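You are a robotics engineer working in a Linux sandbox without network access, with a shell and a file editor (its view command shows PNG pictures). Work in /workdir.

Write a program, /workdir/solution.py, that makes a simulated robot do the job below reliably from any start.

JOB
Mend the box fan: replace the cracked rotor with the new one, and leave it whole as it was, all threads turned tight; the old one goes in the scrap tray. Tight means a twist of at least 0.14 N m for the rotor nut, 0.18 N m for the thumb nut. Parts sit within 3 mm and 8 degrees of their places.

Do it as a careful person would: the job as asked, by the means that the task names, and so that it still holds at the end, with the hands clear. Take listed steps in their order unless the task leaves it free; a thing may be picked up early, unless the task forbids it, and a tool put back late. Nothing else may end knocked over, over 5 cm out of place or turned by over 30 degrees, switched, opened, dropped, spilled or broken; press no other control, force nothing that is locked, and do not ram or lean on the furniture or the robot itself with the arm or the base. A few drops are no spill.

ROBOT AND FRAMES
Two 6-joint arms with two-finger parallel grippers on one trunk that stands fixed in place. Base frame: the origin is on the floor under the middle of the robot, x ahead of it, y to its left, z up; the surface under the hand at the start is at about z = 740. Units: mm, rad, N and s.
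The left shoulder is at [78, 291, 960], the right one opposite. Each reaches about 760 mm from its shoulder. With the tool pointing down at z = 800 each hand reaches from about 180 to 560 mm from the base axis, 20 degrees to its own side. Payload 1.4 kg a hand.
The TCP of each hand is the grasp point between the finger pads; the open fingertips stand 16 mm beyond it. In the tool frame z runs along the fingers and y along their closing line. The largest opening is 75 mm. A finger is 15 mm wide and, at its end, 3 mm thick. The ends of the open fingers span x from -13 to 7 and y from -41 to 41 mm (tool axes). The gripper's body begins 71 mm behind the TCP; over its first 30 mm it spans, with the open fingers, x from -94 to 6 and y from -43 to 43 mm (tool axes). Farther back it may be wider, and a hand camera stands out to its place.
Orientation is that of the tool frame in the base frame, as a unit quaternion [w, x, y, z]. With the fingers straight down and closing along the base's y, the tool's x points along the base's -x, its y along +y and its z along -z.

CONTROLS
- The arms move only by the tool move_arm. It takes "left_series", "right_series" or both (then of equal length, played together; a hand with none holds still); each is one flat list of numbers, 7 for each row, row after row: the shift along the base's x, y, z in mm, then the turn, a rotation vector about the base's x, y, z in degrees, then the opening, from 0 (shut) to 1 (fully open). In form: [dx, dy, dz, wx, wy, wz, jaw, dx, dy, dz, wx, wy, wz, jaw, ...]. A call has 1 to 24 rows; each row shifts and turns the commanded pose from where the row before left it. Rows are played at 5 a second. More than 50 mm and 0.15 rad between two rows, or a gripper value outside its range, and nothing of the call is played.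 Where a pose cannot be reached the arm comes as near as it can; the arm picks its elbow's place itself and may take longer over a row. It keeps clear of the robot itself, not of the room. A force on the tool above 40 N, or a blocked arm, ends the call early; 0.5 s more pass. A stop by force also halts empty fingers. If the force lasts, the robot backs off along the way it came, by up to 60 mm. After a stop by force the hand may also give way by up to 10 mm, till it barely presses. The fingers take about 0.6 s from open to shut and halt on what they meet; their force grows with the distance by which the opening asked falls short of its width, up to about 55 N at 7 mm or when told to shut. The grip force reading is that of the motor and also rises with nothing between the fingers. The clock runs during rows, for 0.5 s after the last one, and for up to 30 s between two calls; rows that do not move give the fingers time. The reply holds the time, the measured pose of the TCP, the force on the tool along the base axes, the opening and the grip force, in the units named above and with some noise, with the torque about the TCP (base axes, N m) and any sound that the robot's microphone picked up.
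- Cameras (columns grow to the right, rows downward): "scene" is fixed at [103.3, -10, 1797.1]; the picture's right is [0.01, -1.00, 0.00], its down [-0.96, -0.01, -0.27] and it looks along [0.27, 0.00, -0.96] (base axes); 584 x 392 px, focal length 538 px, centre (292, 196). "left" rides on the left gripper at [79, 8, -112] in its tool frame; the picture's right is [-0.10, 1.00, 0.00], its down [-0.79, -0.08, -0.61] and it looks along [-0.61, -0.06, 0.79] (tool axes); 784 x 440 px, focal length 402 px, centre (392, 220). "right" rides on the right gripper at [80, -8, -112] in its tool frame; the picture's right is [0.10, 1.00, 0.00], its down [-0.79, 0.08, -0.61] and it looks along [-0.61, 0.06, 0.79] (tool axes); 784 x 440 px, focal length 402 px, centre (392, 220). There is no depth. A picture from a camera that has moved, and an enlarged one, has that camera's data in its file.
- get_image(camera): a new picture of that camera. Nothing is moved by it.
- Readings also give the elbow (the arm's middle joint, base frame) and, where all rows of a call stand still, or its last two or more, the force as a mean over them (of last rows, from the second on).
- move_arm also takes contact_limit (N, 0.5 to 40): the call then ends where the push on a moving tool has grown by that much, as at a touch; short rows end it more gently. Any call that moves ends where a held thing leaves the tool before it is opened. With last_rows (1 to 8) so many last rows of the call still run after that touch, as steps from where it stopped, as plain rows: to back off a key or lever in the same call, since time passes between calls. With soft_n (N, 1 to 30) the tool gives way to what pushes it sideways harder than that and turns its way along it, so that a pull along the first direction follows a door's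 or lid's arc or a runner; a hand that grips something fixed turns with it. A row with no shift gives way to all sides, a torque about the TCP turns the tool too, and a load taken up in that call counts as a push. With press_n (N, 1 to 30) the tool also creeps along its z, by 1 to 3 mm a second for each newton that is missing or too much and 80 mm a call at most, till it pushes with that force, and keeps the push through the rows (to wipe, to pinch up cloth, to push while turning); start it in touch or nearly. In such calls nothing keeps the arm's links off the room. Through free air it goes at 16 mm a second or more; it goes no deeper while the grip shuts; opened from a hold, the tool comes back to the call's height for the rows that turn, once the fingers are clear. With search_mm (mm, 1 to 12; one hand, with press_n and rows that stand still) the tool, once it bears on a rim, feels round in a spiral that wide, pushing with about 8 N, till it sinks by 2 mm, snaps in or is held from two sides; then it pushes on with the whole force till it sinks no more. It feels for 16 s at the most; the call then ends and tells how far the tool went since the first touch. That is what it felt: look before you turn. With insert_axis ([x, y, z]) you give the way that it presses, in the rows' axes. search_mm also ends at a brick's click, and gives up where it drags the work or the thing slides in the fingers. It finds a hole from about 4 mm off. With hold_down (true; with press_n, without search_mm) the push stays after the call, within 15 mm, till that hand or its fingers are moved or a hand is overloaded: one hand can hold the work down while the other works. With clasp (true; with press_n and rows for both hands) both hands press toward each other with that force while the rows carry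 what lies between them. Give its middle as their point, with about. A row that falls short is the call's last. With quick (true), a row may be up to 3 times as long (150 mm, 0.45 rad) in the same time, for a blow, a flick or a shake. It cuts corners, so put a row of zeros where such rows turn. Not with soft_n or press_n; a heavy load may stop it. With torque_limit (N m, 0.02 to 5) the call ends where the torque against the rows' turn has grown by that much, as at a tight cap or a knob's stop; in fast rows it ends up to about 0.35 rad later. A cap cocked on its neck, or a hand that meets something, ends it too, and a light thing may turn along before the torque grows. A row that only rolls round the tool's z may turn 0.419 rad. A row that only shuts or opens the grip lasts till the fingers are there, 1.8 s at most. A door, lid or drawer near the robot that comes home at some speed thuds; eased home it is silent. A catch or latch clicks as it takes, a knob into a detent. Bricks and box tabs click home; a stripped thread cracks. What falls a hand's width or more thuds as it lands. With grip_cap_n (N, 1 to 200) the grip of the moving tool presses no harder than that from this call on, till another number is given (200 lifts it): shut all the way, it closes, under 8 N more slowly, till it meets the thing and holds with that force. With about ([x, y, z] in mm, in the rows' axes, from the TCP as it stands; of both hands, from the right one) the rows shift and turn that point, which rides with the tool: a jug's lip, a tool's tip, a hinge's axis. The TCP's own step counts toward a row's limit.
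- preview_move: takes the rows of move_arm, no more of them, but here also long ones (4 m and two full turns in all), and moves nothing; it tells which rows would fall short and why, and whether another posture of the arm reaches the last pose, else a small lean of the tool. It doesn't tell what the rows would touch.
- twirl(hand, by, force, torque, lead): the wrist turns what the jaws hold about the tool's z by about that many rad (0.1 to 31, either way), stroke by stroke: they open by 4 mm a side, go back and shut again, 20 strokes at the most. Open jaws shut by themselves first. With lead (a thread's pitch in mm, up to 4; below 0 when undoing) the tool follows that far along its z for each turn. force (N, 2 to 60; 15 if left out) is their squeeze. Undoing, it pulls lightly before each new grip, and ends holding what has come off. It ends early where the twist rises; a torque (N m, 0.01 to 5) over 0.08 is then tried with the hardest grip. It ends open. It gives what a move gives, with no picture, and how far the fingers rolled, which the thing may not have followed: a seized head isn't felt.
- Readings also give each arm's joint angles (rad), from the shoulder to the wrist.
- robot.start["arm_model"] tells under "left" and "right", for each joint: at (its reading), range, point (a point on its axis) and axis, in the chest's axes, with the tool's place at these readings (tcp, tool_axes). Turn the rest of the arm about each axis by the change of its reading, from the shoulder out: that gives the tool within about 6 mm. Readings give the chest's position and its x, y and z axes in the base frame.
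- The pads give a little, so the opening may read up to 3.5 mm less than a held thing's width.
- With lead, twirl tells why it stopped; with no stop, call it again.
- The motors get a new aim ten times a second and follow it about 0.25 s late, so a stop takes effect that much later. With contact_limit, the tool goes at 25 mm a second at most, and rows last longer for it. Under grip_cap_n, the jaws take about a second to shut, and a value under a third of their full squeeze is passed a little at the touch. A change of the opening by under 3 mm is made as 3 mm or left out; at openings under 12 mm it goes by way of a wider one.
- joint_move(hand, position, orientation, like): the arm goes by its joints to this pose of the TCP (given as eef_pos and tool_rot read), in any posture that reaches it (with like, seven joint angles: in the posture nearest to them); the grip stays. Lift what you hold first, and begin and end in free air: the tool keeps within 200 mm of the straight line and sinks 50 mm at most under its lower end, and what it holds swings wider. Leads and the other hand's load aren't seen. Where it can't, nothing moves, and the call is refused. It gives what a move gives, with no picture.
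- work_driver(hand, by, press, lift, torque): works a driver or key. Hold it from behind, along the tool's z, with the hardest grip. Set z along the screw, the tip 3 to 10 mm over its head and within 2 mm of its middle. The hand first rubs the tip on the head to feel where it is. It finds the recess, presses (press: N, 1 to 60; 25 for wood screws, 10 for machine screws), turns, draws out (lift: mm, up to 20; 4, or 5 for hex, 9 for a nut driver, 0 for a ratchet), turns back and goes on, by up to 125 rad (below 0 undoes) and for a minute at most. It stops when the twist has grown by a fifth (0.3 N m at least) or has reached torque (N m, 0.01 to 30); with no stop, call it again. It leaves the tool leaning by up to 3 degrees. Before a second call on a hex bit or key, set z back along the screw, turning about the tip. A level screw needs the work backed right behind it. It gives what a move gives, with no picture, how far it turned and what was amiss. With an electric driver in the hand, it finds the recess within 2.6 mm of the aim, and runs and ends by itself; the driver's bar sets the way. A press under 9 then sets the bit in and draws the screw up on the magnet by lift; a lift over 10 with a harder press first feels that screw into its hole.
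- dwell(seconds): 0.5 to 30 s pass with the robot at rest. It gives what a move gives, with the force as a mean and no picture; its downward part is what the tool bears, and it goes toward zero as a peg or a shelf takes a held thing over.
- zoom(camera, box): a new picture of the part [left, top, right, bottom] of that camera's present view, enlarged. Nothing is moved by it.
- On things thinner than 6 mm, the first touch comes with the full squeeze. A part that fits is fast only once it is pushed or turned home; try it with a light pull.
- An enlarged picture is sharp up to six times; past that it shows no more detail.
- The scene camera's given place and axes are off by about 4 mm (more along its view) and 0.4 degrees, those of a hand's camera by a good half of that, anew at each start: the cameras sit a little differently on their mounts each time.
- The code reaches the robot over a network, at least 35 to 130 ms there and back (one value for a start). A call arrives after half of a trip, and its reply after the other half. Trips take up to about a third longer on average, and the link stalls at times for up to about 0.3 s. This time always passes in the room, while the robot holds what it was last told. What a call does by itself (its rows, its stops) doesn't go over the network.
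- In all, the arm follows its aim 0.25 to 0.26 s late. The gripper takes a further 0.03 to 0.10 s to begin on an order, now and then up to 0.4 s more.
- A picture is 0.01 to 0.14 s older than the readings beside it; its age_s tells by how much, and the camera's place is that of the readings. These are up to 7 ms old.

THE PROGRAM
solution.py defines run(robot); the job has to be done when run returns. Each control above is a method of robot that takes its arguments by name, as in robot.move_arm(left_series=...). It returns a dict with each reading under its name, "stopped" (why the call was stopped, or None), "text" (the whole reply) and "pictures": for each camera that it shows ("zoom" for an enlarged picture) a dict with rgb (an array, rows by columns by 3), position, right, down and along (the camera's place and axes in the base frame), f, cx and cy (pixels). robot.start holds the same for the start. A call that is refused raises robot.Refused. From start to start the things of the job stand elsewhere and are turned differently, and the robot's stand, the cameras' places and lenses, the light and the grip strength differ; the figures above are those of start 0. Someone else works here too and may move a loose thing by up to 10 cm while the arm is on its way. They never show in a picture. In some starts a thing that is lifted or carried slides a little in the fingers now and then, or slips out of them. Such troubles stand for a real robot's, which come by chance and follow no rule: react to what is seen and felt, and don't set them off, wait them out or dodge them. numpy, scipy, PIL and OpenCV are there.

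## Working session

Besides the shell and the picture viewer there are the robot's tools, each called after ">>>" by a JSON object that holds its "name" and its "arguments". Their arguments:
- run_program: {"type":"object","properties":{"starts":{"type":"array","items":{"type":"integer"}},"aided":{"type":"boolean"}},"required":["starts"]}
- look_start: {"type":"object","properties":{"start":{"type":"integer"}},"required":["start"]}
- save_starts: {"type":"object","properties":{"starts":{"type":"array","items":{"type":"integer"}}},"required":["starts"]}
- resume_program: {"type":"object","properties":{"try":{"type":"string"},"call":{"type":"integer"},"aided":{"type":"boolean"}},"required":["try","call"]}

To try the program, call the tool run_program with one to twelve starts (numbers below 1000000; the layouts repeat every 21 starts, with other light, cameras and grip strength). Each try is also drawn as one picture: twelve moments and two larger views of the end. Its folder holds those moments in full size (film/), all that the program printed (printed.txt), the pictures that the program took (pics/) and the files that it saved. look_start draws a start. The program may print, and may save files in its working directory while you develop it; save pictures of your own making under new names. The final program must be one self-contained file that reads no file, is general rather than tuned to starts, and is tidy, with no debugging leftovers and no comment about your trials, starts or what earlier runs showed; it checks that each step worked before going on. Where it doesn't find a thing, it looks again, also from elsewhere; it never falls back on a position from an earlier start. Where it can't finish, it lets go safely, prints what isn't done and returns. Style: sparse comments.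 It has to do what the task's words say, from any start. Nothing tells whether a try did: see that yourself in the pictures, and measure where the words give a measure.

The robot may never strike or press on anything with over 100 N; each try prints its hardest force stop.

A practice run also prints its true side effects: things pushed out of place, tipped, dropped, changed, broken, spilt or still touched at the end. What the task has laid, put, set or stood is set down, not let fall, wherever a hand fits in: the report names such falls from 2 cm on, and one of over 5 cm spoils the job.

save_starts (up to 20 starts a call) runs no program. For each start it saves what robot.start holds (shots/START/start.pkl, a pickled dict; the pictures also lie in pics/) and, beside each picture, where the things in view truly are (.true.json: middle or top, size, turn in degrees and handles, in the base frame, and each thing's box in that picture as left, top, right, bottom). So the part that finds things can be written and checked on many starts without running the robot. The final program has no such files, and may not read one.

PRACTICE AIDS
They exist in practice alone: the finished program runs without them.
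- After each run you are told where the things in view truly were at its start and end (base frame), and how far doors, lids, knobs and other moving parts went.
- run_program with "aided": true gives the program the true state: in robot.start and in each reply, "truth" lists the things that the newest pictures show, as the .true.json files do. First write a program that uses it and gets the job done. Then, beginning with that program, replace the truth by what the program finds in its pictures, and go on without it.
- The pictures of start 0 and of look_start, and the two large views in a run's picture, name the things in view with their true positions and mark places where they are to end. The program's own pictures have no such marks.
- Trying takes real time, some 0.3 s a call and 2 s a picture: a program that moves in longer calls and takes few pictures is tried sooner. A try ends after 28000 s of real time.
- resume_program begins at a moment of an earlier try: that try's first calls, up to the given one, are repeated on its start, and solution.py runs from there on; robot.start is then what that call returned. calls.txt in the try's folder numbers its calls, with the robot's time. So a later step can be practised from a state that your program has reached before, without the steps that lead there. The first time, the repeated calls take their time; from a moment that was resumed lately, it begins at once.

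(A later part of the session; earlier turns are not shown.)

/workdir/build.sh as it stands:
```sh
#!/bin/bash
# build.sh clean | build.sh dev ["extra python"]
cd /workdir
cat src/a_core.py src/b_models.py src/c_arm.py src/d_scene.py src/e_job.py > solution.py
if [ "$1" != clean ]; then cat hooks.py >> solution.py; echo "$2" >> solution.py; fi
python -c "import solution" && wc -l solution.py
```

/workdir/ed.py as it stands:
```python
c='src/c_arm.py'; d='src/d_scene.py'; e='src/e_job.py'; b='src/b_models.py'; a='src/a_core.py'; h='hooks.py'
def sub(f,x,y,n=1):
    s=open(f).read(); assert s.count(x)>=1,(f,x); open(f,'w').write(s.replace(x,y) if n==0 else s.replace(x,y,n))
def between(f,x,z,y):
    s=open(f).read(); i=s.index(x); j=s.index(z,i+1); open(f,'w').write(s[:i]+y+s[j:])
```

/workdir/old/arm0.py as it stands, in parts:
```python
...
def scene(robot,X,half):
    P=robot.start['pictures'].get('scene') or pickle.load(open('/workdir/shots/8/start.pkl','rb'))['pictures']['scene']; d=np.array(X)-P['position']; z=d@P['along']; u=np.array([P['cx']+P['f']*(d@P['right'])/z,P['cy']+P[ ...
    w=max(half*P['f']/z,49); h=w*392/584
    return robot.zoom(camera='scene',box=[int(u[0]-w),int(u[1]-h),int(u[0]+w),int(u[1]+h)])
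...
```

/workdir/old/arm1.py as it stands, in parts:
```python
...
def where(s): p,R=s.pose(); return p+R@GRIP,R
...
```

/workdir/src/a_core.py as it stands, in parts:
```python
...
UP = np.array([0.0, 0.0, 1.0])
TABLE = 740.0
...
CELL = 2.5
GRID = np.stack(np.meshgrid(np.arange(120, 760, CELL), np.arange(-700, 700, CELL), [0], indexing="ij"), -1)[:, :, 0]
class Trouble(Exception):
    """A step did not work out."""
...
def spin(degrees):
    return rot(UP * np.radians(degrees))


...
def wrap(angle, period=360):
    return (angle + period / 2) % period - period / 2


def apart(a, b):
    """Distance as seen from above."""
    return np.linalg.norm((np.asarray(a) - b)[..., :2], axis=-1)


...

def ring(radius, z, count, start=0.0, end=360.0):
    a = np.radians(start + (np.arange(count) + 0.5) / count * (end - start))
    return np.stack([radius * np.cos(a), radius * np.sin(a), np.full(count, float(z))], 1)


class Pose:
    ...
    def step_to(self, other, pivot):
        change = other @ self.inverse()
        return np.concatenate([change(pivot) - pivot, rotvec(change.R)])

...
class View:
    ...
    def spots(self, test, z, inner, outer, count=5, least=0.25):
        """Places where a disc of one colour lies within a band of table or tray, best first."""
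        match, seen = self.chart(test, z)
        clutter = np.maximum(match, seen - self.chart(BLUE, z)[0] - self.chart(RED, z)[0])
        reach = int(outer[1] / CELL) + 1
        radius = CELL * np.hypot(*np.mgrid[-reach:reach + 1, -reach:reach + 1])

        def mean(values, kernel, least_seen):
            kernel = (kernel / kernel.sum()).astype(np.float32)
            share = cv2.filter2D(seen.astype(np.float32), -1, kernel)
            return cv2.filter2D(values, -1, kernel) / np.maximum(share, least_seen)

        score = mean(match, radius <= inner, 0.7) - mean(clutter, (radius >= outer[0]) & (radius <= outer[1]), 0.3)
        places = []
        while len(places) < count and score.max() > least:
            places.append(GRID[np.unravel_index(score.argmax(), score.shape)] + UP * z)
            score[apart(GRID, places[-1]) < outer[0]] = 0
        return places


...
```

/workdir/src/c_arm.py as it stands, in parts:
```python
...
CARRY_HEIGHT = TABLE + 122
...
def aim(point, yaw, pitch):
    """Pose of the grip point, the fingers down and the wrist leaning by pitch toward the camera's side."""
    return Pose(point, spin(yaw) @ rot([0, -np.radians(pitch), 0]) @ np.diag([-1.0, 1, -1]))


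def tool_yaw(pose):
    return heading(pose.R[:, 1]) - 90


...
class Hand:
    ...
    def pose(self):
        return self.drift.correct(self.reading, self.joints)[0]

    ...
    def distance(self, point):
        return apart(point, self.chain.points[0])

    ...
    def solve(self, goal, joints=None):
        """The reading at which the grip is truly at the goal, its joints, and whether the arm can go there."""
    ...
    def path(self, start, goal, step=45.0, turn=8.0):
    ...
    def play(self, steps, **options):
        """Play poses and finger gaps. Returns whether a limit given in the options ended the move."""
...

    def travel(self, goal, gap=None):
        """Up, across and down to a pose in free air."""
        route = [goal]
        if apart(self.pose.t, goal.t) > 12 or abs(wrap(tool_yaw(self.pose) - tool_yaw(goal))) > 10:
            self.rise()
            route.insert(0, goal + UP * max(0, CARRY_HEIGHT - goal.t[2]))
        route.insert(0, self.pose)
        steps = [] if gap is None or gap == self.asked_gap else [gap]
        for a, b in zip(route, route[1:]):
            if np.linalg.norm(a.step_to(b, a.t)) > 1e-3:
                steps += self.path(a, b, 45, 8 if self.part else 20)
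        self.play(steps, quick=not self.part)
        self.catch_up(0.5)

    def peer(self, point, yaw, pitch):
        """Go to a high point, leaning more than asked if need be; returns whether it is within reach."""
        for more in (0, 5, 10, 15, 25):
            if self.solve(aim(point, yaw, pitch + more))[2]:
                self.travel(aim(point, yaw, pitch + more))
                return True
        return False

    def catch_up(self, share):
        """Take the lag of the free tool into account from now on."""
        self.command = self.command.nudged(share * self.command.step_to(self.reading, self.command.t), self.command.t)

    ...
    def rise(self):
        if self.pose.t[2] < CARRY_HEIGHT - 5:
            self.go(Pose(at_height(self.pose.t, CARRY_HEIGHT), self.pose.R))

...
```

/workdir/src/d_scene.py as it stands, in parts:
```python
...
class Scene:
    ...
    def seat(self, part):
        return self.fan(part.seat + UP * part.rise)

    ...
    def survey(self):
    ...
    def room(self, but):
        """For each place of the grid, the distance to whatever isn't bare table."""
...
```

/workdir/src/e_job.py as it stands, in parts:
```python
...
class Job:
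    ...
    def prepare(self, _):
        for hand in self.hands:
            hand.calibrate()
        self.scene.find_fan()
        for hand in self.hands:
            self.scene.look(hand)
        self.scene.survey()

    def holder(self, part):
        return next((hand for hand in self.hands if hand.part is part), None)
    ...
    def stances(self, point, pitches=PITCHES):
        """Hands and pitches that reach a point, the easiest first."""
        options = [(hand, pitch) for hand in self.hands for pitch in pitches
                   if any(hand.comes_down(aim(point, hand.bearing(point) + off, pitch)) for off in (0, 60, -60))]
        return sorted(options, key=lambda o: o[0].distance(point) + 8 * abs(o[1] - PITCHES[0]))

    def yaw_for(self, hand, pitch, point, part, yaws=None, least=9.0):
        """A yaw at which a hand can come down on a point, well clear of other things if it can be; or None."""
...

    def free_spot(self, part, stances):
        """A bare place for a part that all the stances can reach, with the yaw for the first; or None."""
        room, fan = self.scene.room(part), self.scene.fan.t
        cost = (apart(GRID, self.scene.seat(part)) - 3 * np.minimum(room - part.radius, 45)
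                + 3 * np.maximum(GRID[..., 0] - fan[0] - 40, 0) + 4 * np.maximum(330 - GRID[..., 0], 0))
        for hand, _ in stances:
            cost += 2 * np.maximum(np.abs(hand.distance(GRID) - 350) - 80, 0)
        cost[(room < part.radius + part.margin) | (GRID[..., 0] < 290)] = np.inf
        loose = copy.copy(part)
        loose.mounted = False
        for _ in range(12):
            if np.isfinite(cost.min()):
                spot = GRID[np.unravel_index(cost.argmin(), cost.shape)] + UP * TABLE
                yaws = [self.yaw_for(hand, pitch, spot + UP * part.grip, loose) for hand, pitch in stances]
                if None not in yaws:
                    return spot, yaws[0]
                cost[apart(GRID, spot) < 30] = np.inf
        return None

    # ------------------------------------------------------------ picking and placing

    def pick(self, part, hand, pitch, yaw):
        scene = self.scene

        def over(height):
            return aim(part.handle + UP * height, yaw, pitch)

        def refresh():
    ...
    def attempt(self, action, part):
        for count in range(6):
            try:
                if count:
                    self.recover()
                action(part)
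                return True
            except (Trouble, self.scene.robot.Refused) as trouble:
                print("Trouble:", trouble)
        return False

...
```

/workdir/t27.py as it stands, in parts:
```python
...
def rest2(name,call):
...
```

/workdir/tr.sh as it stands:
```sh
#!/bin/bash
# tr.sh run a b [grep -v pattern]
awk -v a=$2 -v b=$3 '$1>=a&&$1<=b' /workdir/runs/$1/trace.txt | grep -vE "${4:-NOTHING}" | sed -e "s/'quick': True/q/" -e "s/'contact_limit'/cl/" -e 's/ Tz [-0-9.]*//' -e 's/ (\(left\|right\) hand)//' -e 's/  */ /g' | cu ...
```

View /workdir/view/a.png

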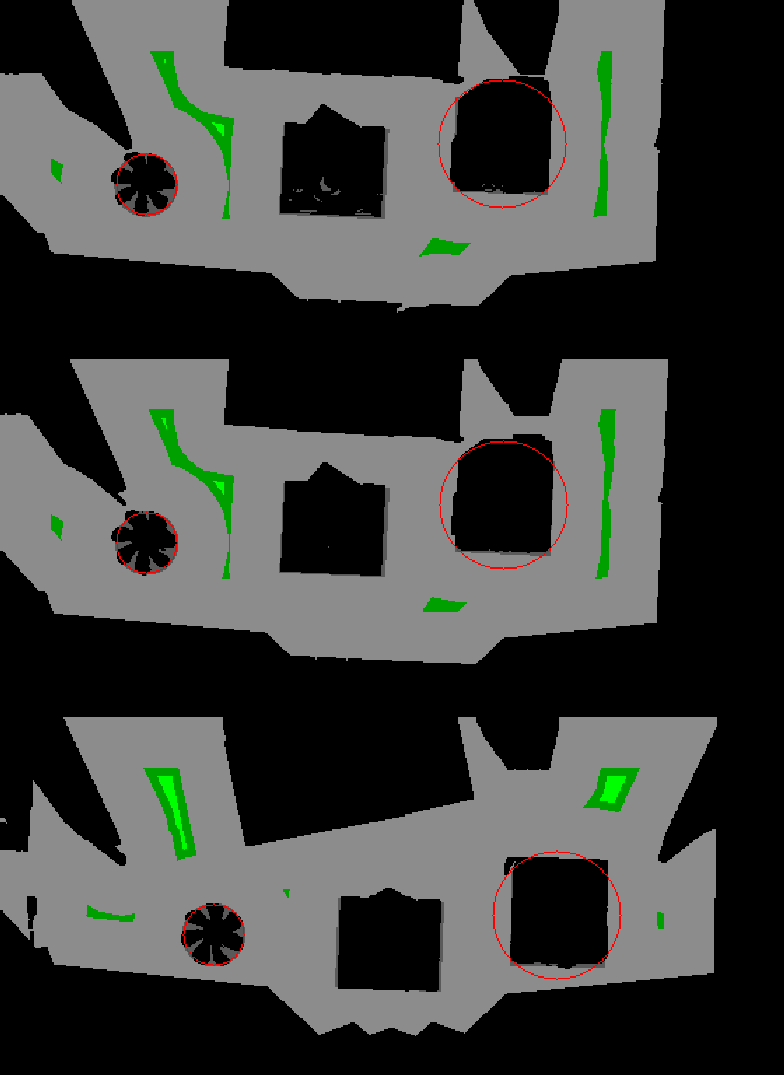

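```bash
cd /workdir && python - <<'EOF'
from ed import *
between(e,'    def free_spot(self, part, stances):','    # ------------------------------------------------------------ picking and placing','''    def awkwardness(self, part, hands):
        """For each place of the grid, how ill it suits to park a part there."""
        spare = self.scene.room(part) - part.radius
        cost = (20 * np.maximum(part.margin - spare, 0) - 3 * np.minimum(spare, 45)
                + 3 * np.maximum(GRID[..., 0] - self.scene.fan.t[0] - 40, 0) + 4 * np.maximum(330 - GRID[..., 0], 0))
        for hand in hands:
            cost += 2 * np.maximum(np.abs(hand.distance(GRID) - 350) - 80, 0)
        return np.where((spare > part.margin / 3) & (GRID[..., 0] > 290), cost, np.inf)

    def free_spot(self, part, stances):
        """A bare place for a part that all the stances can reach, with the yaw for the first; or None."""
        guard = self.scene.guard
        cost = self.awkwardness(part, [hand for hand, _ in stances]) + apart(GRID, self.scene.seat(part))
        if guard.mounted and part is not guard:
            kept = cheapest(self.awkwardness(guard, [self.stances(guard.handle)[0][0]]))
            cost[apart(GRID, kept) < guard.radius + guard.margin + part.radius] += 500
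        loose = copy.copy(part)
        loose.mounted = False
        for _ in range(12):
            if np.isfinite(cost.min()):
                spot = cheapest(cost) + UP * TABLE
                yaws = [self.yaw_for(hand, pitch, spot + UP * part.grip, loose) for hand, pitch in stances]
                if None not in yaws:
                    return spot, yaws[0]
                cost[apart(GRID, spot) < 30] = np.inf
        return None

''')
sub(a,'''def ring(radius''','''def cheapest(cost):
    """The place of the table's grid where a cost is least."""
    return GRID[np.unravel_index(cost.argmin(), cost.shape)]


def ring(radius''')
sub(a,"places.append(GRID[np.unravel_index(score.argmax(), score.shape)] + UP * z)","places.append(cheapest(-score) + UP * z)")
EOF
./build.sh dev; sed -i 's/Pool(8)/Pool(2)/' t28.py; time python t28.py | sort -t L -k2 -n
```

```text
1900 solution.py
034_start126  L0  l15(390, 155)d360 l15(330, 145)d311 r15(330,-150)d309 r15(392,-142)d368 l15(395, 470)d376 l15(342, 210)d297
033_start106  L1  l15(402, 260)d345 l15(332, 238)d280 l15(330, -32)d428 l20(330,  72)d353 l15(515, 300)d455 l15(330, 130)d319
034_start127  L1  l15(400, 258)d343 l15(330, 235)d278 l15(330, -32)d428 l20(330,  68)d356 l15(512, 298)d452 l15(330, 125)d322
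033_start107  L2  r25(485,-250)d428 r15(330, -35)d378 r15(395,-245)d339 r15(330,-222)d281 l25(488, 262)d429 r15(330, -95)d339
030_start24   L3  l15(388, 162)d355 l15(330, 152)d308 r15(345,-142)d326 r15(442,-145)d413 l15(412, 390)d364 l15(348, 222)d298
034_start130  L4  l20(400, 108)d391 l15(330,  82)d347 r15(400,-200)d354 r15(478,-200)d429 r15(400,-528)d409 r15(330, -48)d370
034_start131  L5  l15(452, 248)d396 l15(320, 102)d326 r15(360,-185)d321 r15(452,-180)d411 r15(390,-515)d394 r15(335,-252)d279
034_start132  L6  l15(390, 108)d382 l15(338,  95)d345 r15(330,-195)d290 r15(390,-188)d348 l15(390, 335)d332 r15(432,-222)d380
034_start133  L7  l20(468, 160)d431 l15(330,  68)d356 r15(392,-142)d368 r20(462,-145)d431 l15(485, 305)d425 l15(330,  10)d396
030_start29   L8  r15(400,-248)d344 r15(312,  40)d423 r15(330,-248)d275 r15(452,-228)d399 l15(402, 308)d343 r15(432,  50)d511
030_start9    L9  l15(330, 238)d277 l15(310, 105)d317 r15(330,-185)d294 r15(402,-182)d362 l15(405, 350)d349 r15(455,-162)d418
030_start31   L10 l15(330, 150)d309 l15(330, 250)d275 r15(330,-145)d312 r15(395,-140)d372 l15(395, 360)d340 l15(335, 200)d293
034_start137  L11 l15(500, 165)d460 l15(398, 162)d364 r15(330, -65)d358 r15(458,-138)d429 l15(415, 308)d355 l15(330,  12)d394
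034_start138  L12 l15(410, 250)d353 l15(320, 242)d266 l15(330, -45)d438 l15(382, -25)d458 l15(392, 505)d390 l15(448, 292)d387
030_start55   L13 l15(308, 200)d267 l15(345, 410)d305 r15(330,-200)d288 r15(390,-190)d348 l15(390, 292)d330 r15(432,-225)d380
030_start14   L14 l15(445, 220)d393 l15(392, 202)d347 l15(330, -85)d470 r15(432, -88)d429 l15(448, 378)d395 l15(380, -68)d487
034_start141  L15 l25(415, 115)d400 l15(330,  28)d384 r15(385,-190)d343 r15(475,-192)d429 r15(398,-520)d403 r15(330, -38)d377
034_start142  L16 l15(415,  92)d411 l15(295,  90)d315 r15(330,-195)d290 r15(395,-190)d353 l15(395, 335)d337 r15(450,-178)d409
034_start143  L17 l15(382, 270)d324 l15(330, 248)d275 l15(330, -38)d432 l15(398, -32)d474 l15(392, 420)d353 l15(330, 302)d270
030_start18   L18 r20(485,-252)d428 r15(330, -42)d373 r15(398,-252)d341 r15(330,-230)d279 l25(485, 238)d430 r15(330,-100)d336
030_start19   L19 l15(440, 195)d394 l15(330, -90)d474 l15(382, -75)d495 l15(460, 248)d404 l15(395, 418)d355 l15(300, 190)d264
030_start20   L20 l15(372, 158)d343 l15(330,  32)d380 r15(330, -52)d366 r25(455,-142)d425 l15(415, 362)d360 l15(330,  95)d339
real	1m22.247s
user	2m20.554s
sys	0m7.642s
```

```bash
cd /workdir && python - <<'EOF'
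from ed import *
between(e,'    def awkwardness(self, part, hands):','        loose = copy.copy(part)','''    def awkwardness(self, part, hands):
        """For each place of the grid, how ill it suits to park a part there."""
        spare, ahead = self.scene.room(part) - part.radius, GRID[..., 0]
        cost = 3 * np.maximum(ahead - self.scene.fan.t[0] - 40, 0) + 4 * np.maximum(330 - ahead, 0)
        for hand in hands:
            cost += 2 * np.maximum(np.abs(hand.distance(GRID) - 350) - 80, 0)
        return np.where((spare > part.margin) & (ahead >= 290), cost - 3 * np.minimum(spare, 45), np.inf)

    def free_spot(self, part, stances):
        """A bare place for a part that all the stances can reach, with the yaw for the first; or None."""
        guard, way = self.scene.guard, apart(GRID, self.scene.seat(part))
        cost = self.awkwardness(part, [hand for hand, _ in stances]) + way
        if guard.mounted and part is not guard:
            sites = np.min([self.awkwardness(guard, [hand]) for hand in self.hands], 0)
            kept_for_guard = cheapest(sites - apart(GRID, guard.pose.t))
            cost[apart(GRID, kept_for_guard) < guard.radius + guard.margin + part.radius + CELL] += 500
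''')
sub(e,'''            scene.survey()
            raise Trouble(f"there is no room''','''            scene.survey()
            part.margin *= 0.6
            raise Trouble(f"there is no room''')
sub(e,'''        guard, way = self.scene.guard, apart(GRID, self.scene.seat(part))
        cost = self.awkwardness(part, [hand for hand, _ in stances]) + way
''','''        guard = self.scene.guard
        cost = self.awkwardness(part, [hand for hand, _ in stances]) + apart(GRID, self.scene.seat(part))
''')
EOF
./build.sh dev; time python t28.py | sort -t L -k2 -n
```

```text
1901 solution.py
034_start126  L0  l15(390, 155)d360 l15(330, 145)d311 r15(330,-150)d309 r15(392,-142)d368 l15(525, 370)d470 l15(342, 210)d297
033_start106  L1  l15(402, 260)d345 l15(332, 238)d280 l15(330, -32)d428 l20(330,  72)d353 l15(518, 300)d458 l15(330, 130)d319
034_start127  L1  l15(402, 258)d345 l15(330, 235)d278 l15(330, -32)d428 l20(330,  68)d356 l15(518, 300)d457 l15(330, 125)d322
033_start107  L2  r25(485,-250)d428 r15(330, -35)d378 r15(395,-245)d339 r15(330,-222)d281 l25(488, 262)d429 r15(330, -95)d339
030_start24   L3  l15(388, 162)d355 l15(330, 152)d308 r15(345,-142)d326 r15(442,-145)d413 l15(412, 390)d364 l15(348, 222)d298
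034_start130  L4  l20(400, 108)d391 l15(330,  82)d347 r15(400,-200)d354 r15(478,-200)d429 l15(410, 318)d350 r15(330, -48)d370
034_start131  L5  l15(452, 248)d396 l15(320, 102)d326 r15(360,-185)d321 r15(452,-180)d411 l15(405, 378)d354 r15(335,-252)d279
034_start132  L6  l15(390, 108)d382 l15(388, 275)d328 r15(330,-195)d290 r15(390,-188)d348 l15(395, 395)d348 r15(445,-178)d404
034_start133  L7  l20(468, 160)d431 l15(330,  68)d356 r15(392,-142)d368 r20(462,-145)d431 l15(485, 305)d425 l15(330,  10)d396
030_start29   L8  r15(400,-248)d344 r15(310,  40)d422 r15(330,-248)d275 r15(452,-228)d399 l15(402, 308)d343 r15(428,  45)d504
030_start9    L9  l15(338, 258)d281 l15(310, 105)d317 r15(330,-185)d294 r15(402,-182)d362 l15(405, 372)d352 r15(455,-162)d418
030_start31   L10 l15(330, 150)d309 l15(330, 250)d275 r15(330,-145)d312 r15(395,-140)d372 l15(395, 360)d340 l15(355, 502)d358
034_start137  L11 l15(468, 165)d429 l15(395, 162)d362 r15(330, -65)d358 r15(458,-138)d429 l15(415, 308)d355 l15(330,  12)d394
034_start138  L12 l15(412, 252)d356 l15(318, 242)d264 l15(330, -45)d438 l15(382, -25)d458 l15(398, 532)d410 l15(450, 295)d390
030_start55   L13 l15(390, 232)d337 l15(330, 220)d282 r15(330,-200)d288 r15(390,-190)d348 l15(390, 355)d334 r15(435,-225)d382
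030_start14   L14 l15(445, 220)d393 l15(438, 292)d378 l15(330, -85)d470 r15(432, -88)d429 l15(410, 410)d367 l15(485, 260)d427
034_start141  L15 l25(415, 115)d400 l15(330,  28)d384 r15(385,-190)d343 r15(475,-192)d429 l20(408, 302)d347 r15(330, -38)d377
034_start142  L16 l15(418,  92)d413 l15(332, 280)d273 r15(330,-195)d290 r15(395,-190)d353 l15(395, 390)d347 r15(450,-178)d409
034_start143  L17 l15(382, 270)d324 l15(330, 248)d275 l15(330, -38)d432 l15(398, -32)d474 l15(392, 420)d353 l15(330, 302)d270
030_start18   L18 r20(485,-252)d428 r15(330, -42)d373 r15(398,-252)d341 r15(330,-230)d279 l25(485, 238)d430 r15(330,-100)d336
030_start19   L19 l15(392, 368)d339 l15(330, 360)d277 l15(330, -90)d474 l15(385, -75)d496 l15(400, 488)d388 l15(440, 195)d394
030_start20   L20 l15(372, 158)d343 l15(330,  32)d380 r15(330, -52)d366 r25(455,-142)d425 l15(415, 362)d360 l15(330,  95)d339
real	1m30.352s
user	2m37.604s
sys	0m8.808s
```

```bash
cd /workdir && W=260 ./tr.sh 034_start142 872 900 | head -70; grep -h "TROUBLE" runs/03[034]_*/trace.txt | cut -c13- | sort | uniq -c | sort -rn
```

```text
 873 1432.8 look l at [ 12.8 355.4 17.7] yaw -16 False 31/40 31/40 27/40 innov [ 0. -0. -0.1] [-0. -0. -0.]
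 873 1432.8 follow True 59/66 60/66 second thumb nut at [ 25.9 351.9 15.5] yaw 161.1 tilt 89.8 | est-true [-1.7 1.6 2.5] yaw 74.0 tilt 90
 874 1435.0 mv l 2 [0. 0. 0. 0. 0. 0.] jaw 16 F [-3.3 -0.5 1.8] gap 23.7 46.3 
 875 1435.8 mv l 1 [-0.9 -0.4 25.4 -0. 0. -0. ] jaw 16 F [ 1.2 -1.2 -4.1] gap 23.7 46.4 
 877 1437.0 look l at [ 13.1 355.8 42.8] yaw -16 False 28/39 30/39 29/39 innov [ 0.1 -0. 0.1] [-0. 0. -0.]
 877 1437.0 inspect True 28/31 hold [-0.5 0. -1.7] [-57.3 0.8] second thumb nut at [ 26.1 352.1 41. ] yaw 163.7 tilt 89.6 | est-true [-0.5 1.8 3.1] yaw 74.0 tilt 90
 877 1437.0 >> park left 
 878 1439.1 mv l 2 [-2.3 -0.2 80.4 0. 0.4 0. ] jaw 16 F [ 0.4 0.6 -4.2] gap 23.7 46.9 
 879 1443.0 mv l 16 [ 51.9 -221.8 -52.3 -29. 63.1 74.6] jaw 16 {'quick': False} F [-0.5 0.2 1.8] gap 23.7 46.9 
 881 1444.2 look l at [ 58. 136.8 71.2] yaw 60 False 56/64 56/64 43/62 innov [-0.1 -0. 0.1] [ 0. 0. -0.]
 881 1444.2 inspect True 28/31 hold [-2. -0. 0.] [-13.8 0.9] second thumb nut at [ 58.9 137.9 57.7] yaw -119.5 tilt 14.0 | est-true [-2.5 0.9 -0.6] yaw 164.0 tilt 15
 881 1444.2 >> set_down left [415. 92.5 740. ] 59.7
 882 1445.5 mv l 1 [ 1. -0.6 -43.5 -0.1 0. 0. ] jaw 16 F [-7. 1.1 1.2] gap 23.7 46.4 
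 884 1446.7 look l at [ 59.3 135.4 27.2] yaw 59 False 27/31 15/33 27/31 innov [0.3 0.4 0.1] [-0. -0. -0.]
 884 1446.7 inspect True 31/31 hold [-2. 0. -0.] [-13.7 0.8] second thumb nut at [ 60.1 136.5 13.6] yaw -119.6 tilt 13.9 | est-true [-4.2 0.5 0.3] yaw 164.0 tilt 15
 885 1449.4 mv l 8 [ -0.9 0.6 -21.8 -0.2 0.1 0.1] jaw 16 {cl: 10.0} F [-1.4 3. 6.6] gap 23.7 46.7 
 886 1450.7 mv l 2 [0. 0. 0. 0. 0. 0.] jaw 42 F [ 4.4 0.2 -0.2] gap 41.6 0.0 
 886 1450.7 let go second thumb nut [ 57.1 135.3 -1.4]
 886 1450.7 >> search second thumb nut
 886 1450.7 >> examine [ 57.1 135.3 8.6]
 887 1452.0 mv l 3 [ -5.2 -0.2 116.7 -0.7 0.9 0.4] jaw 42 F [ 1.4 -0.2 -2.2] gap 41.6 0.0 
 888 1453.1 mv l 10 [ 37.9 61.1 4.1 -14.1 -33.1 -181.8] jaw 42 {q} F [-8.8 2.1 -0.5] gap 41.6 0.2 ['left hand out of reach, approached as far as the arm can: row 2 (row 2: joint 4 at its end (1 is at the shoulder); short by 3.0 mm and 0.122 rad)']
 888 1453.1 !! TROUBLE a pose is out of reach
 888 1453.1 >> recover
 889 1453.9 mv l 1 [0. 0. 0. 0. 0. 0.] jaw 42 F [-4.4 0.4 -1.5] gap 41.6 0.0 
 890 1455.3 mv l 2 [ 0.1 -0. 0.2 -0. -0. 0. ] jaw 52 F [-4.6 1.7 0. ] gap 51.8 0.1 
 891 1456.1 mv r 1 [0. 0. 0. 0. 0. 0.] jaw 55 F [ 0.3 -0.6 -0.4] gap 54.7 0.0 
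 892 1457.5 mv r 2 [ 0.4 0.1 -0.1 -0. -0.1 0.1] jaw 65 F [-0.1 0. 0.3] gap 64.6 0.0 
 892 1457.5 >> put_on second thumb nut
 892 1457.5 >> search second thumb nut
 892 1457.5 >> examine [ 57.1 135.3 8.6]
 893 1458.5 mv r 1 [-0.7 -0. 0.3 0.1 0.1 -0.3] jaw 65 {q} F [ 2.3 -0.4 1.3] gap 64.6 0.0 
 894 1459.4 mv l 8 [ 16.9 57.5 2.1 -19.9 -32.1 -137.5] jaw 52 {q} F [-4. 1.9 -0.8] gap 51.8 0.0 ['left hand out of reach, approached as far as the arm can: row 1 (row 1: joint 4 at its end (1 is at the shoulder); short by 6.0 mm and 0.262 rad)']
 894 1459.4 !! TROUBLE a pose is out of reach
 894 1459.4 >> recover
 895 1460.2 mv l 1 [0. 0. 0. 0. 0. 0.] jaw 52 F [-1.4 0.8 0.3] gap 51.8 0.0 
 896 1461.5 mv l 2 [ 0.9 0.4 0.4 0.2 -0.2 -0.3] jaw 62 F [-1.7 0.5 -1.2] gap 61.8 0.0 
 897 1462.3 mv r 1 [0. 0. 0. 0. 0. 0.] jaw 65 F [ 1.4 -0.6 0.8] gap 64.6 0.1 
 898 1463.6 mv r 2 [-0.3 -0.1 -0.2 -0. -0. -0. ] jaw 75 F [2.4 0.1 0.6] gap 74.9 0.0 
 898 1463.6 >> put_on second thumb nut
 898 1463.6 >> search second thumb nut
 898 1463.6 >> examine [ 57.1 135.3 8.6]
 899 1464.7 mv r 1 [0.3 0.2 0.4 0. 0. 0.1] jaw 75 {q} F [-0.9 -0.7 -1.9] gap 74.9 0.0 
 900 1466.8 mv l 7 [ -1.5 58.8 1.9 -17.8 -36. -118.7] jaw 62 {q} F [-2.6 0. -0.5] gap 61.8 0.0 
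     10 !! TROUBLE the rotor nut is nowhere to be seen
      8 !! TROUBLE the new rotor is not where it was
      5 !! TROUBLE the thumb nut is out of reach
      5 !! TROUBLE the rotor nut slipped out of the fingers
      5 !! TROUBLE the new rotor is nowhere to be seen
      5 !! TROUBLE the guard slipped out of the fingers
      5 !! TROUBLE the guard is nowhere to be seen
      5 !! TROUBLE the fourth thumb nut is out of reach
      5 !! TROUBLE the first thumb nut slipped out of the fingers
      5 !! TROUBLE a pose is out of reach
      4 !! TROUBLE there is no room for the guard
      4 !! TROUBLE the new rotor slipped out of the fingers
      3 !! TROUBLE the third thumb nut slipped out of the fingers
      3 !! TROUBLE the rotor nut is not where it was
      3 !! TROUBLE the cracked rotor slipped out of the fingers
      2 !! TROUBLE the third thumb nut is nowhere to be seen
      2 !! TROUBLE the fourth thumb nut slipped out of the fingers
      1 !! TROUBLE the thumb nut is not where it was
      1 !! TROUBLE the third thumb nut is not where it was
      1 !! TROUBLE the second thumb nut slipped out of the fingers
      1 !! TROUBLE the second thumb nut is not where it was
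      1 !! TROUBLE the first thumb nut is not where it was
      1 !! TROUBLE the fingers did not get round the third thumb nut
      1 !! TROUBLE stopped in row 7 (right hand): the held thing left the tool; the commanded pose is now the measured one
      1 !! TROUBLE stopped in row 1 (left hand): the held thing left the tool; the commanded pose is now the measured one
```

```bash
cd /workdir && python - <<'EOF'
from ed import *
between(c,'    def travel(self, goal, gap=None):','    def peer(self','''    def route(self, *stops):
        """The poses on the way through the stops, and how many of them the arm can't reach."""
        poses, joints, misses = [], self.joints, 0
        for a, b in zip((self.pose, *stops), stops):
            if np.linalg.norm(a.step_to(b, a.t)) > 1e-3:
                poses += self.path(a, b, 45, 8 if self.part else 20)
        for pose in poses:
            _, joints, fine = self.solve(pose, joints)
            misses += not fine
        return poses, misses

    def travel(self, goal, gap=None):
        """Up, across and down to a pose in free air, at an easy pitch on the way if need be."""
        poses, _ = self.route(goal)
        if apart(self.pose.t, goal.t) > 12 or abs(wrap(tool_yaw(self.pose) - tool_yaw(goal))) > 10:
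            self.rise()
            high = goal + UP * max(0, CARRY_HEIGHT - goal.t[2])
            first, last = (aim(pose.t + 10 * UP, tool_yaw(pose), 15) for pose in (self.pose, high))
            routes = [self.route(*detour, high, goal) for detour in ([], [first], [last], [first, last])]
            poses, _ = min(routes, key=lambda route: route[1])
        self.play(([] if gap in (None, self.asked_gap) else [gap]) + poses, quick=not self.part)
        self.catch_up(0.5)

''')
sub(e,"for count in range(6):\n            try:","for count in range(10):\n            try:")
EOF
./build.sh dev; cat > t29.py <<'EOF'
from t27 import *
import time
J=rest2('034_start142',892); h=J.hands[0]
print(h.pose.t,tool_yaw(h.pose),np.degrees(h.joints))
for yaw0,p0,yaw1,p1 in ((60,38,-120,25),(60,38,-30,25),(-120,-38,60,25),(-30,-38,-30,25),(-120,38,60,-38)):
    pos=np.array([415,92,862.]); s=aim(pos,yaw0,p0); h.reading,h.joints,ok=h.solve(s)
    goal=aim(pos-70*spin(yaw1)[:,0],yaw1,p1); high=goal
    first, last = (aim(pose.t + 10 * UP, tool_yaw(pose), 15) for pose in (h.pose, high))
    t=time.time(); print(ok,h.solve(goal)[2],[(len(r[0]),r[1]) for r in [h.route(*d,high,goal) for d in ([], [first], [last], [first, last])]],time.time()-t)
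EOF
python t29.py
```

```text
1910 solution.py
[416.73 104.17 861.36] 31.16740016818882 [16.39 58.33 52.08 87.72 70.42 44.12]
True True [(10, 0), (12, 0), (11, 0), (13, 0)] 0.1970691680908203
True True [(5, 0), (7, 0), (6, 0), (8, 0)] 0.11491990089416504
True True [(10, 4), (13, 0), (11, 5), (13, 0)] 0.21423959732055664
False True [(4, 1), (5, 5), (4, 4), (6, 6)] 0.12763524055480957
True True [(10, 1), (12, 6), (13, 0), (15, 0)] 0.1917426586151123
```

```bash
cd /workdir && sed -i 's/((60,38,-120,25),(60,38,-30,25)/((60,-38,-120,25),(60,-38,-30,25)/' t29.py && python t29.py; cat tight.py t10.py | head -60
```

```text
[416.73 104.17 861.36] 31.16740016818882 [16.39 58.33 52.08 87.72 70.42 44.12]
True True [(10, 3), (13, 0), (11, 10), (13, 0)] 0.1151432991027832
True True [(6, 0), (8, 0), (7, 0), (9, 0)] 0.06726217269897461
True True [(10, 4), (13, 0), (11, 5), (13, 0)] 0.11704063415527344
False True [(4, 1), (5, 5), (4, 4), (6, 6)] 0.10518765449523926
True True [(10, 1), (12, 6), (13, 0), (15, 0)] 0.12017083168029785
import re,glob,sys
import numpy as np
for f in sorted(glob.glob('runs/%s*/trace.txt'%sys.argv[1])):
    out=[];cur=None
    for l in open(f):
        if '>> tighten' in l: cur=[];out.append(cur)
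        elif '==== step' in l: cur=None
        elif cur is not None:
            m=re.search(r'gauge .* true \(array\(\[(.*?)\]\), (.*?), ',l)
            if m: cur.append(float(m.group(2)))
    print(f[5:18],[ (int((c[-1]-c[0]+180)%360-180) if c else None) for c in out])
import re,glob,sys
import numpy as np
for f in sorted(glob.glob('runs/%s*/trace.txt'%(sys.argv[1] if len(sys.argv)>1 else '02[1-9]'))):
    last=None
    for l in open(f):
        if '>> pick' in l: last=None
        m=re.search(r'inspect (\w+) .*hold \[(.*?)\] \[(.*?)\] (.*?) at .*?(est-true.*)?$',l)
        if m:
            h=np.array(m.group(2).split()+m.group(3).split(),float)
            if m.group(1)=='False' or (last is not None and (np.abs(h-last)[:3].max()>1.2 or np.abs(h-last)[3:].max()>2.5)): print(f[5:17],l[:12],m.group(1),m.group(4),last,h,m.group(5))
            last=h
```

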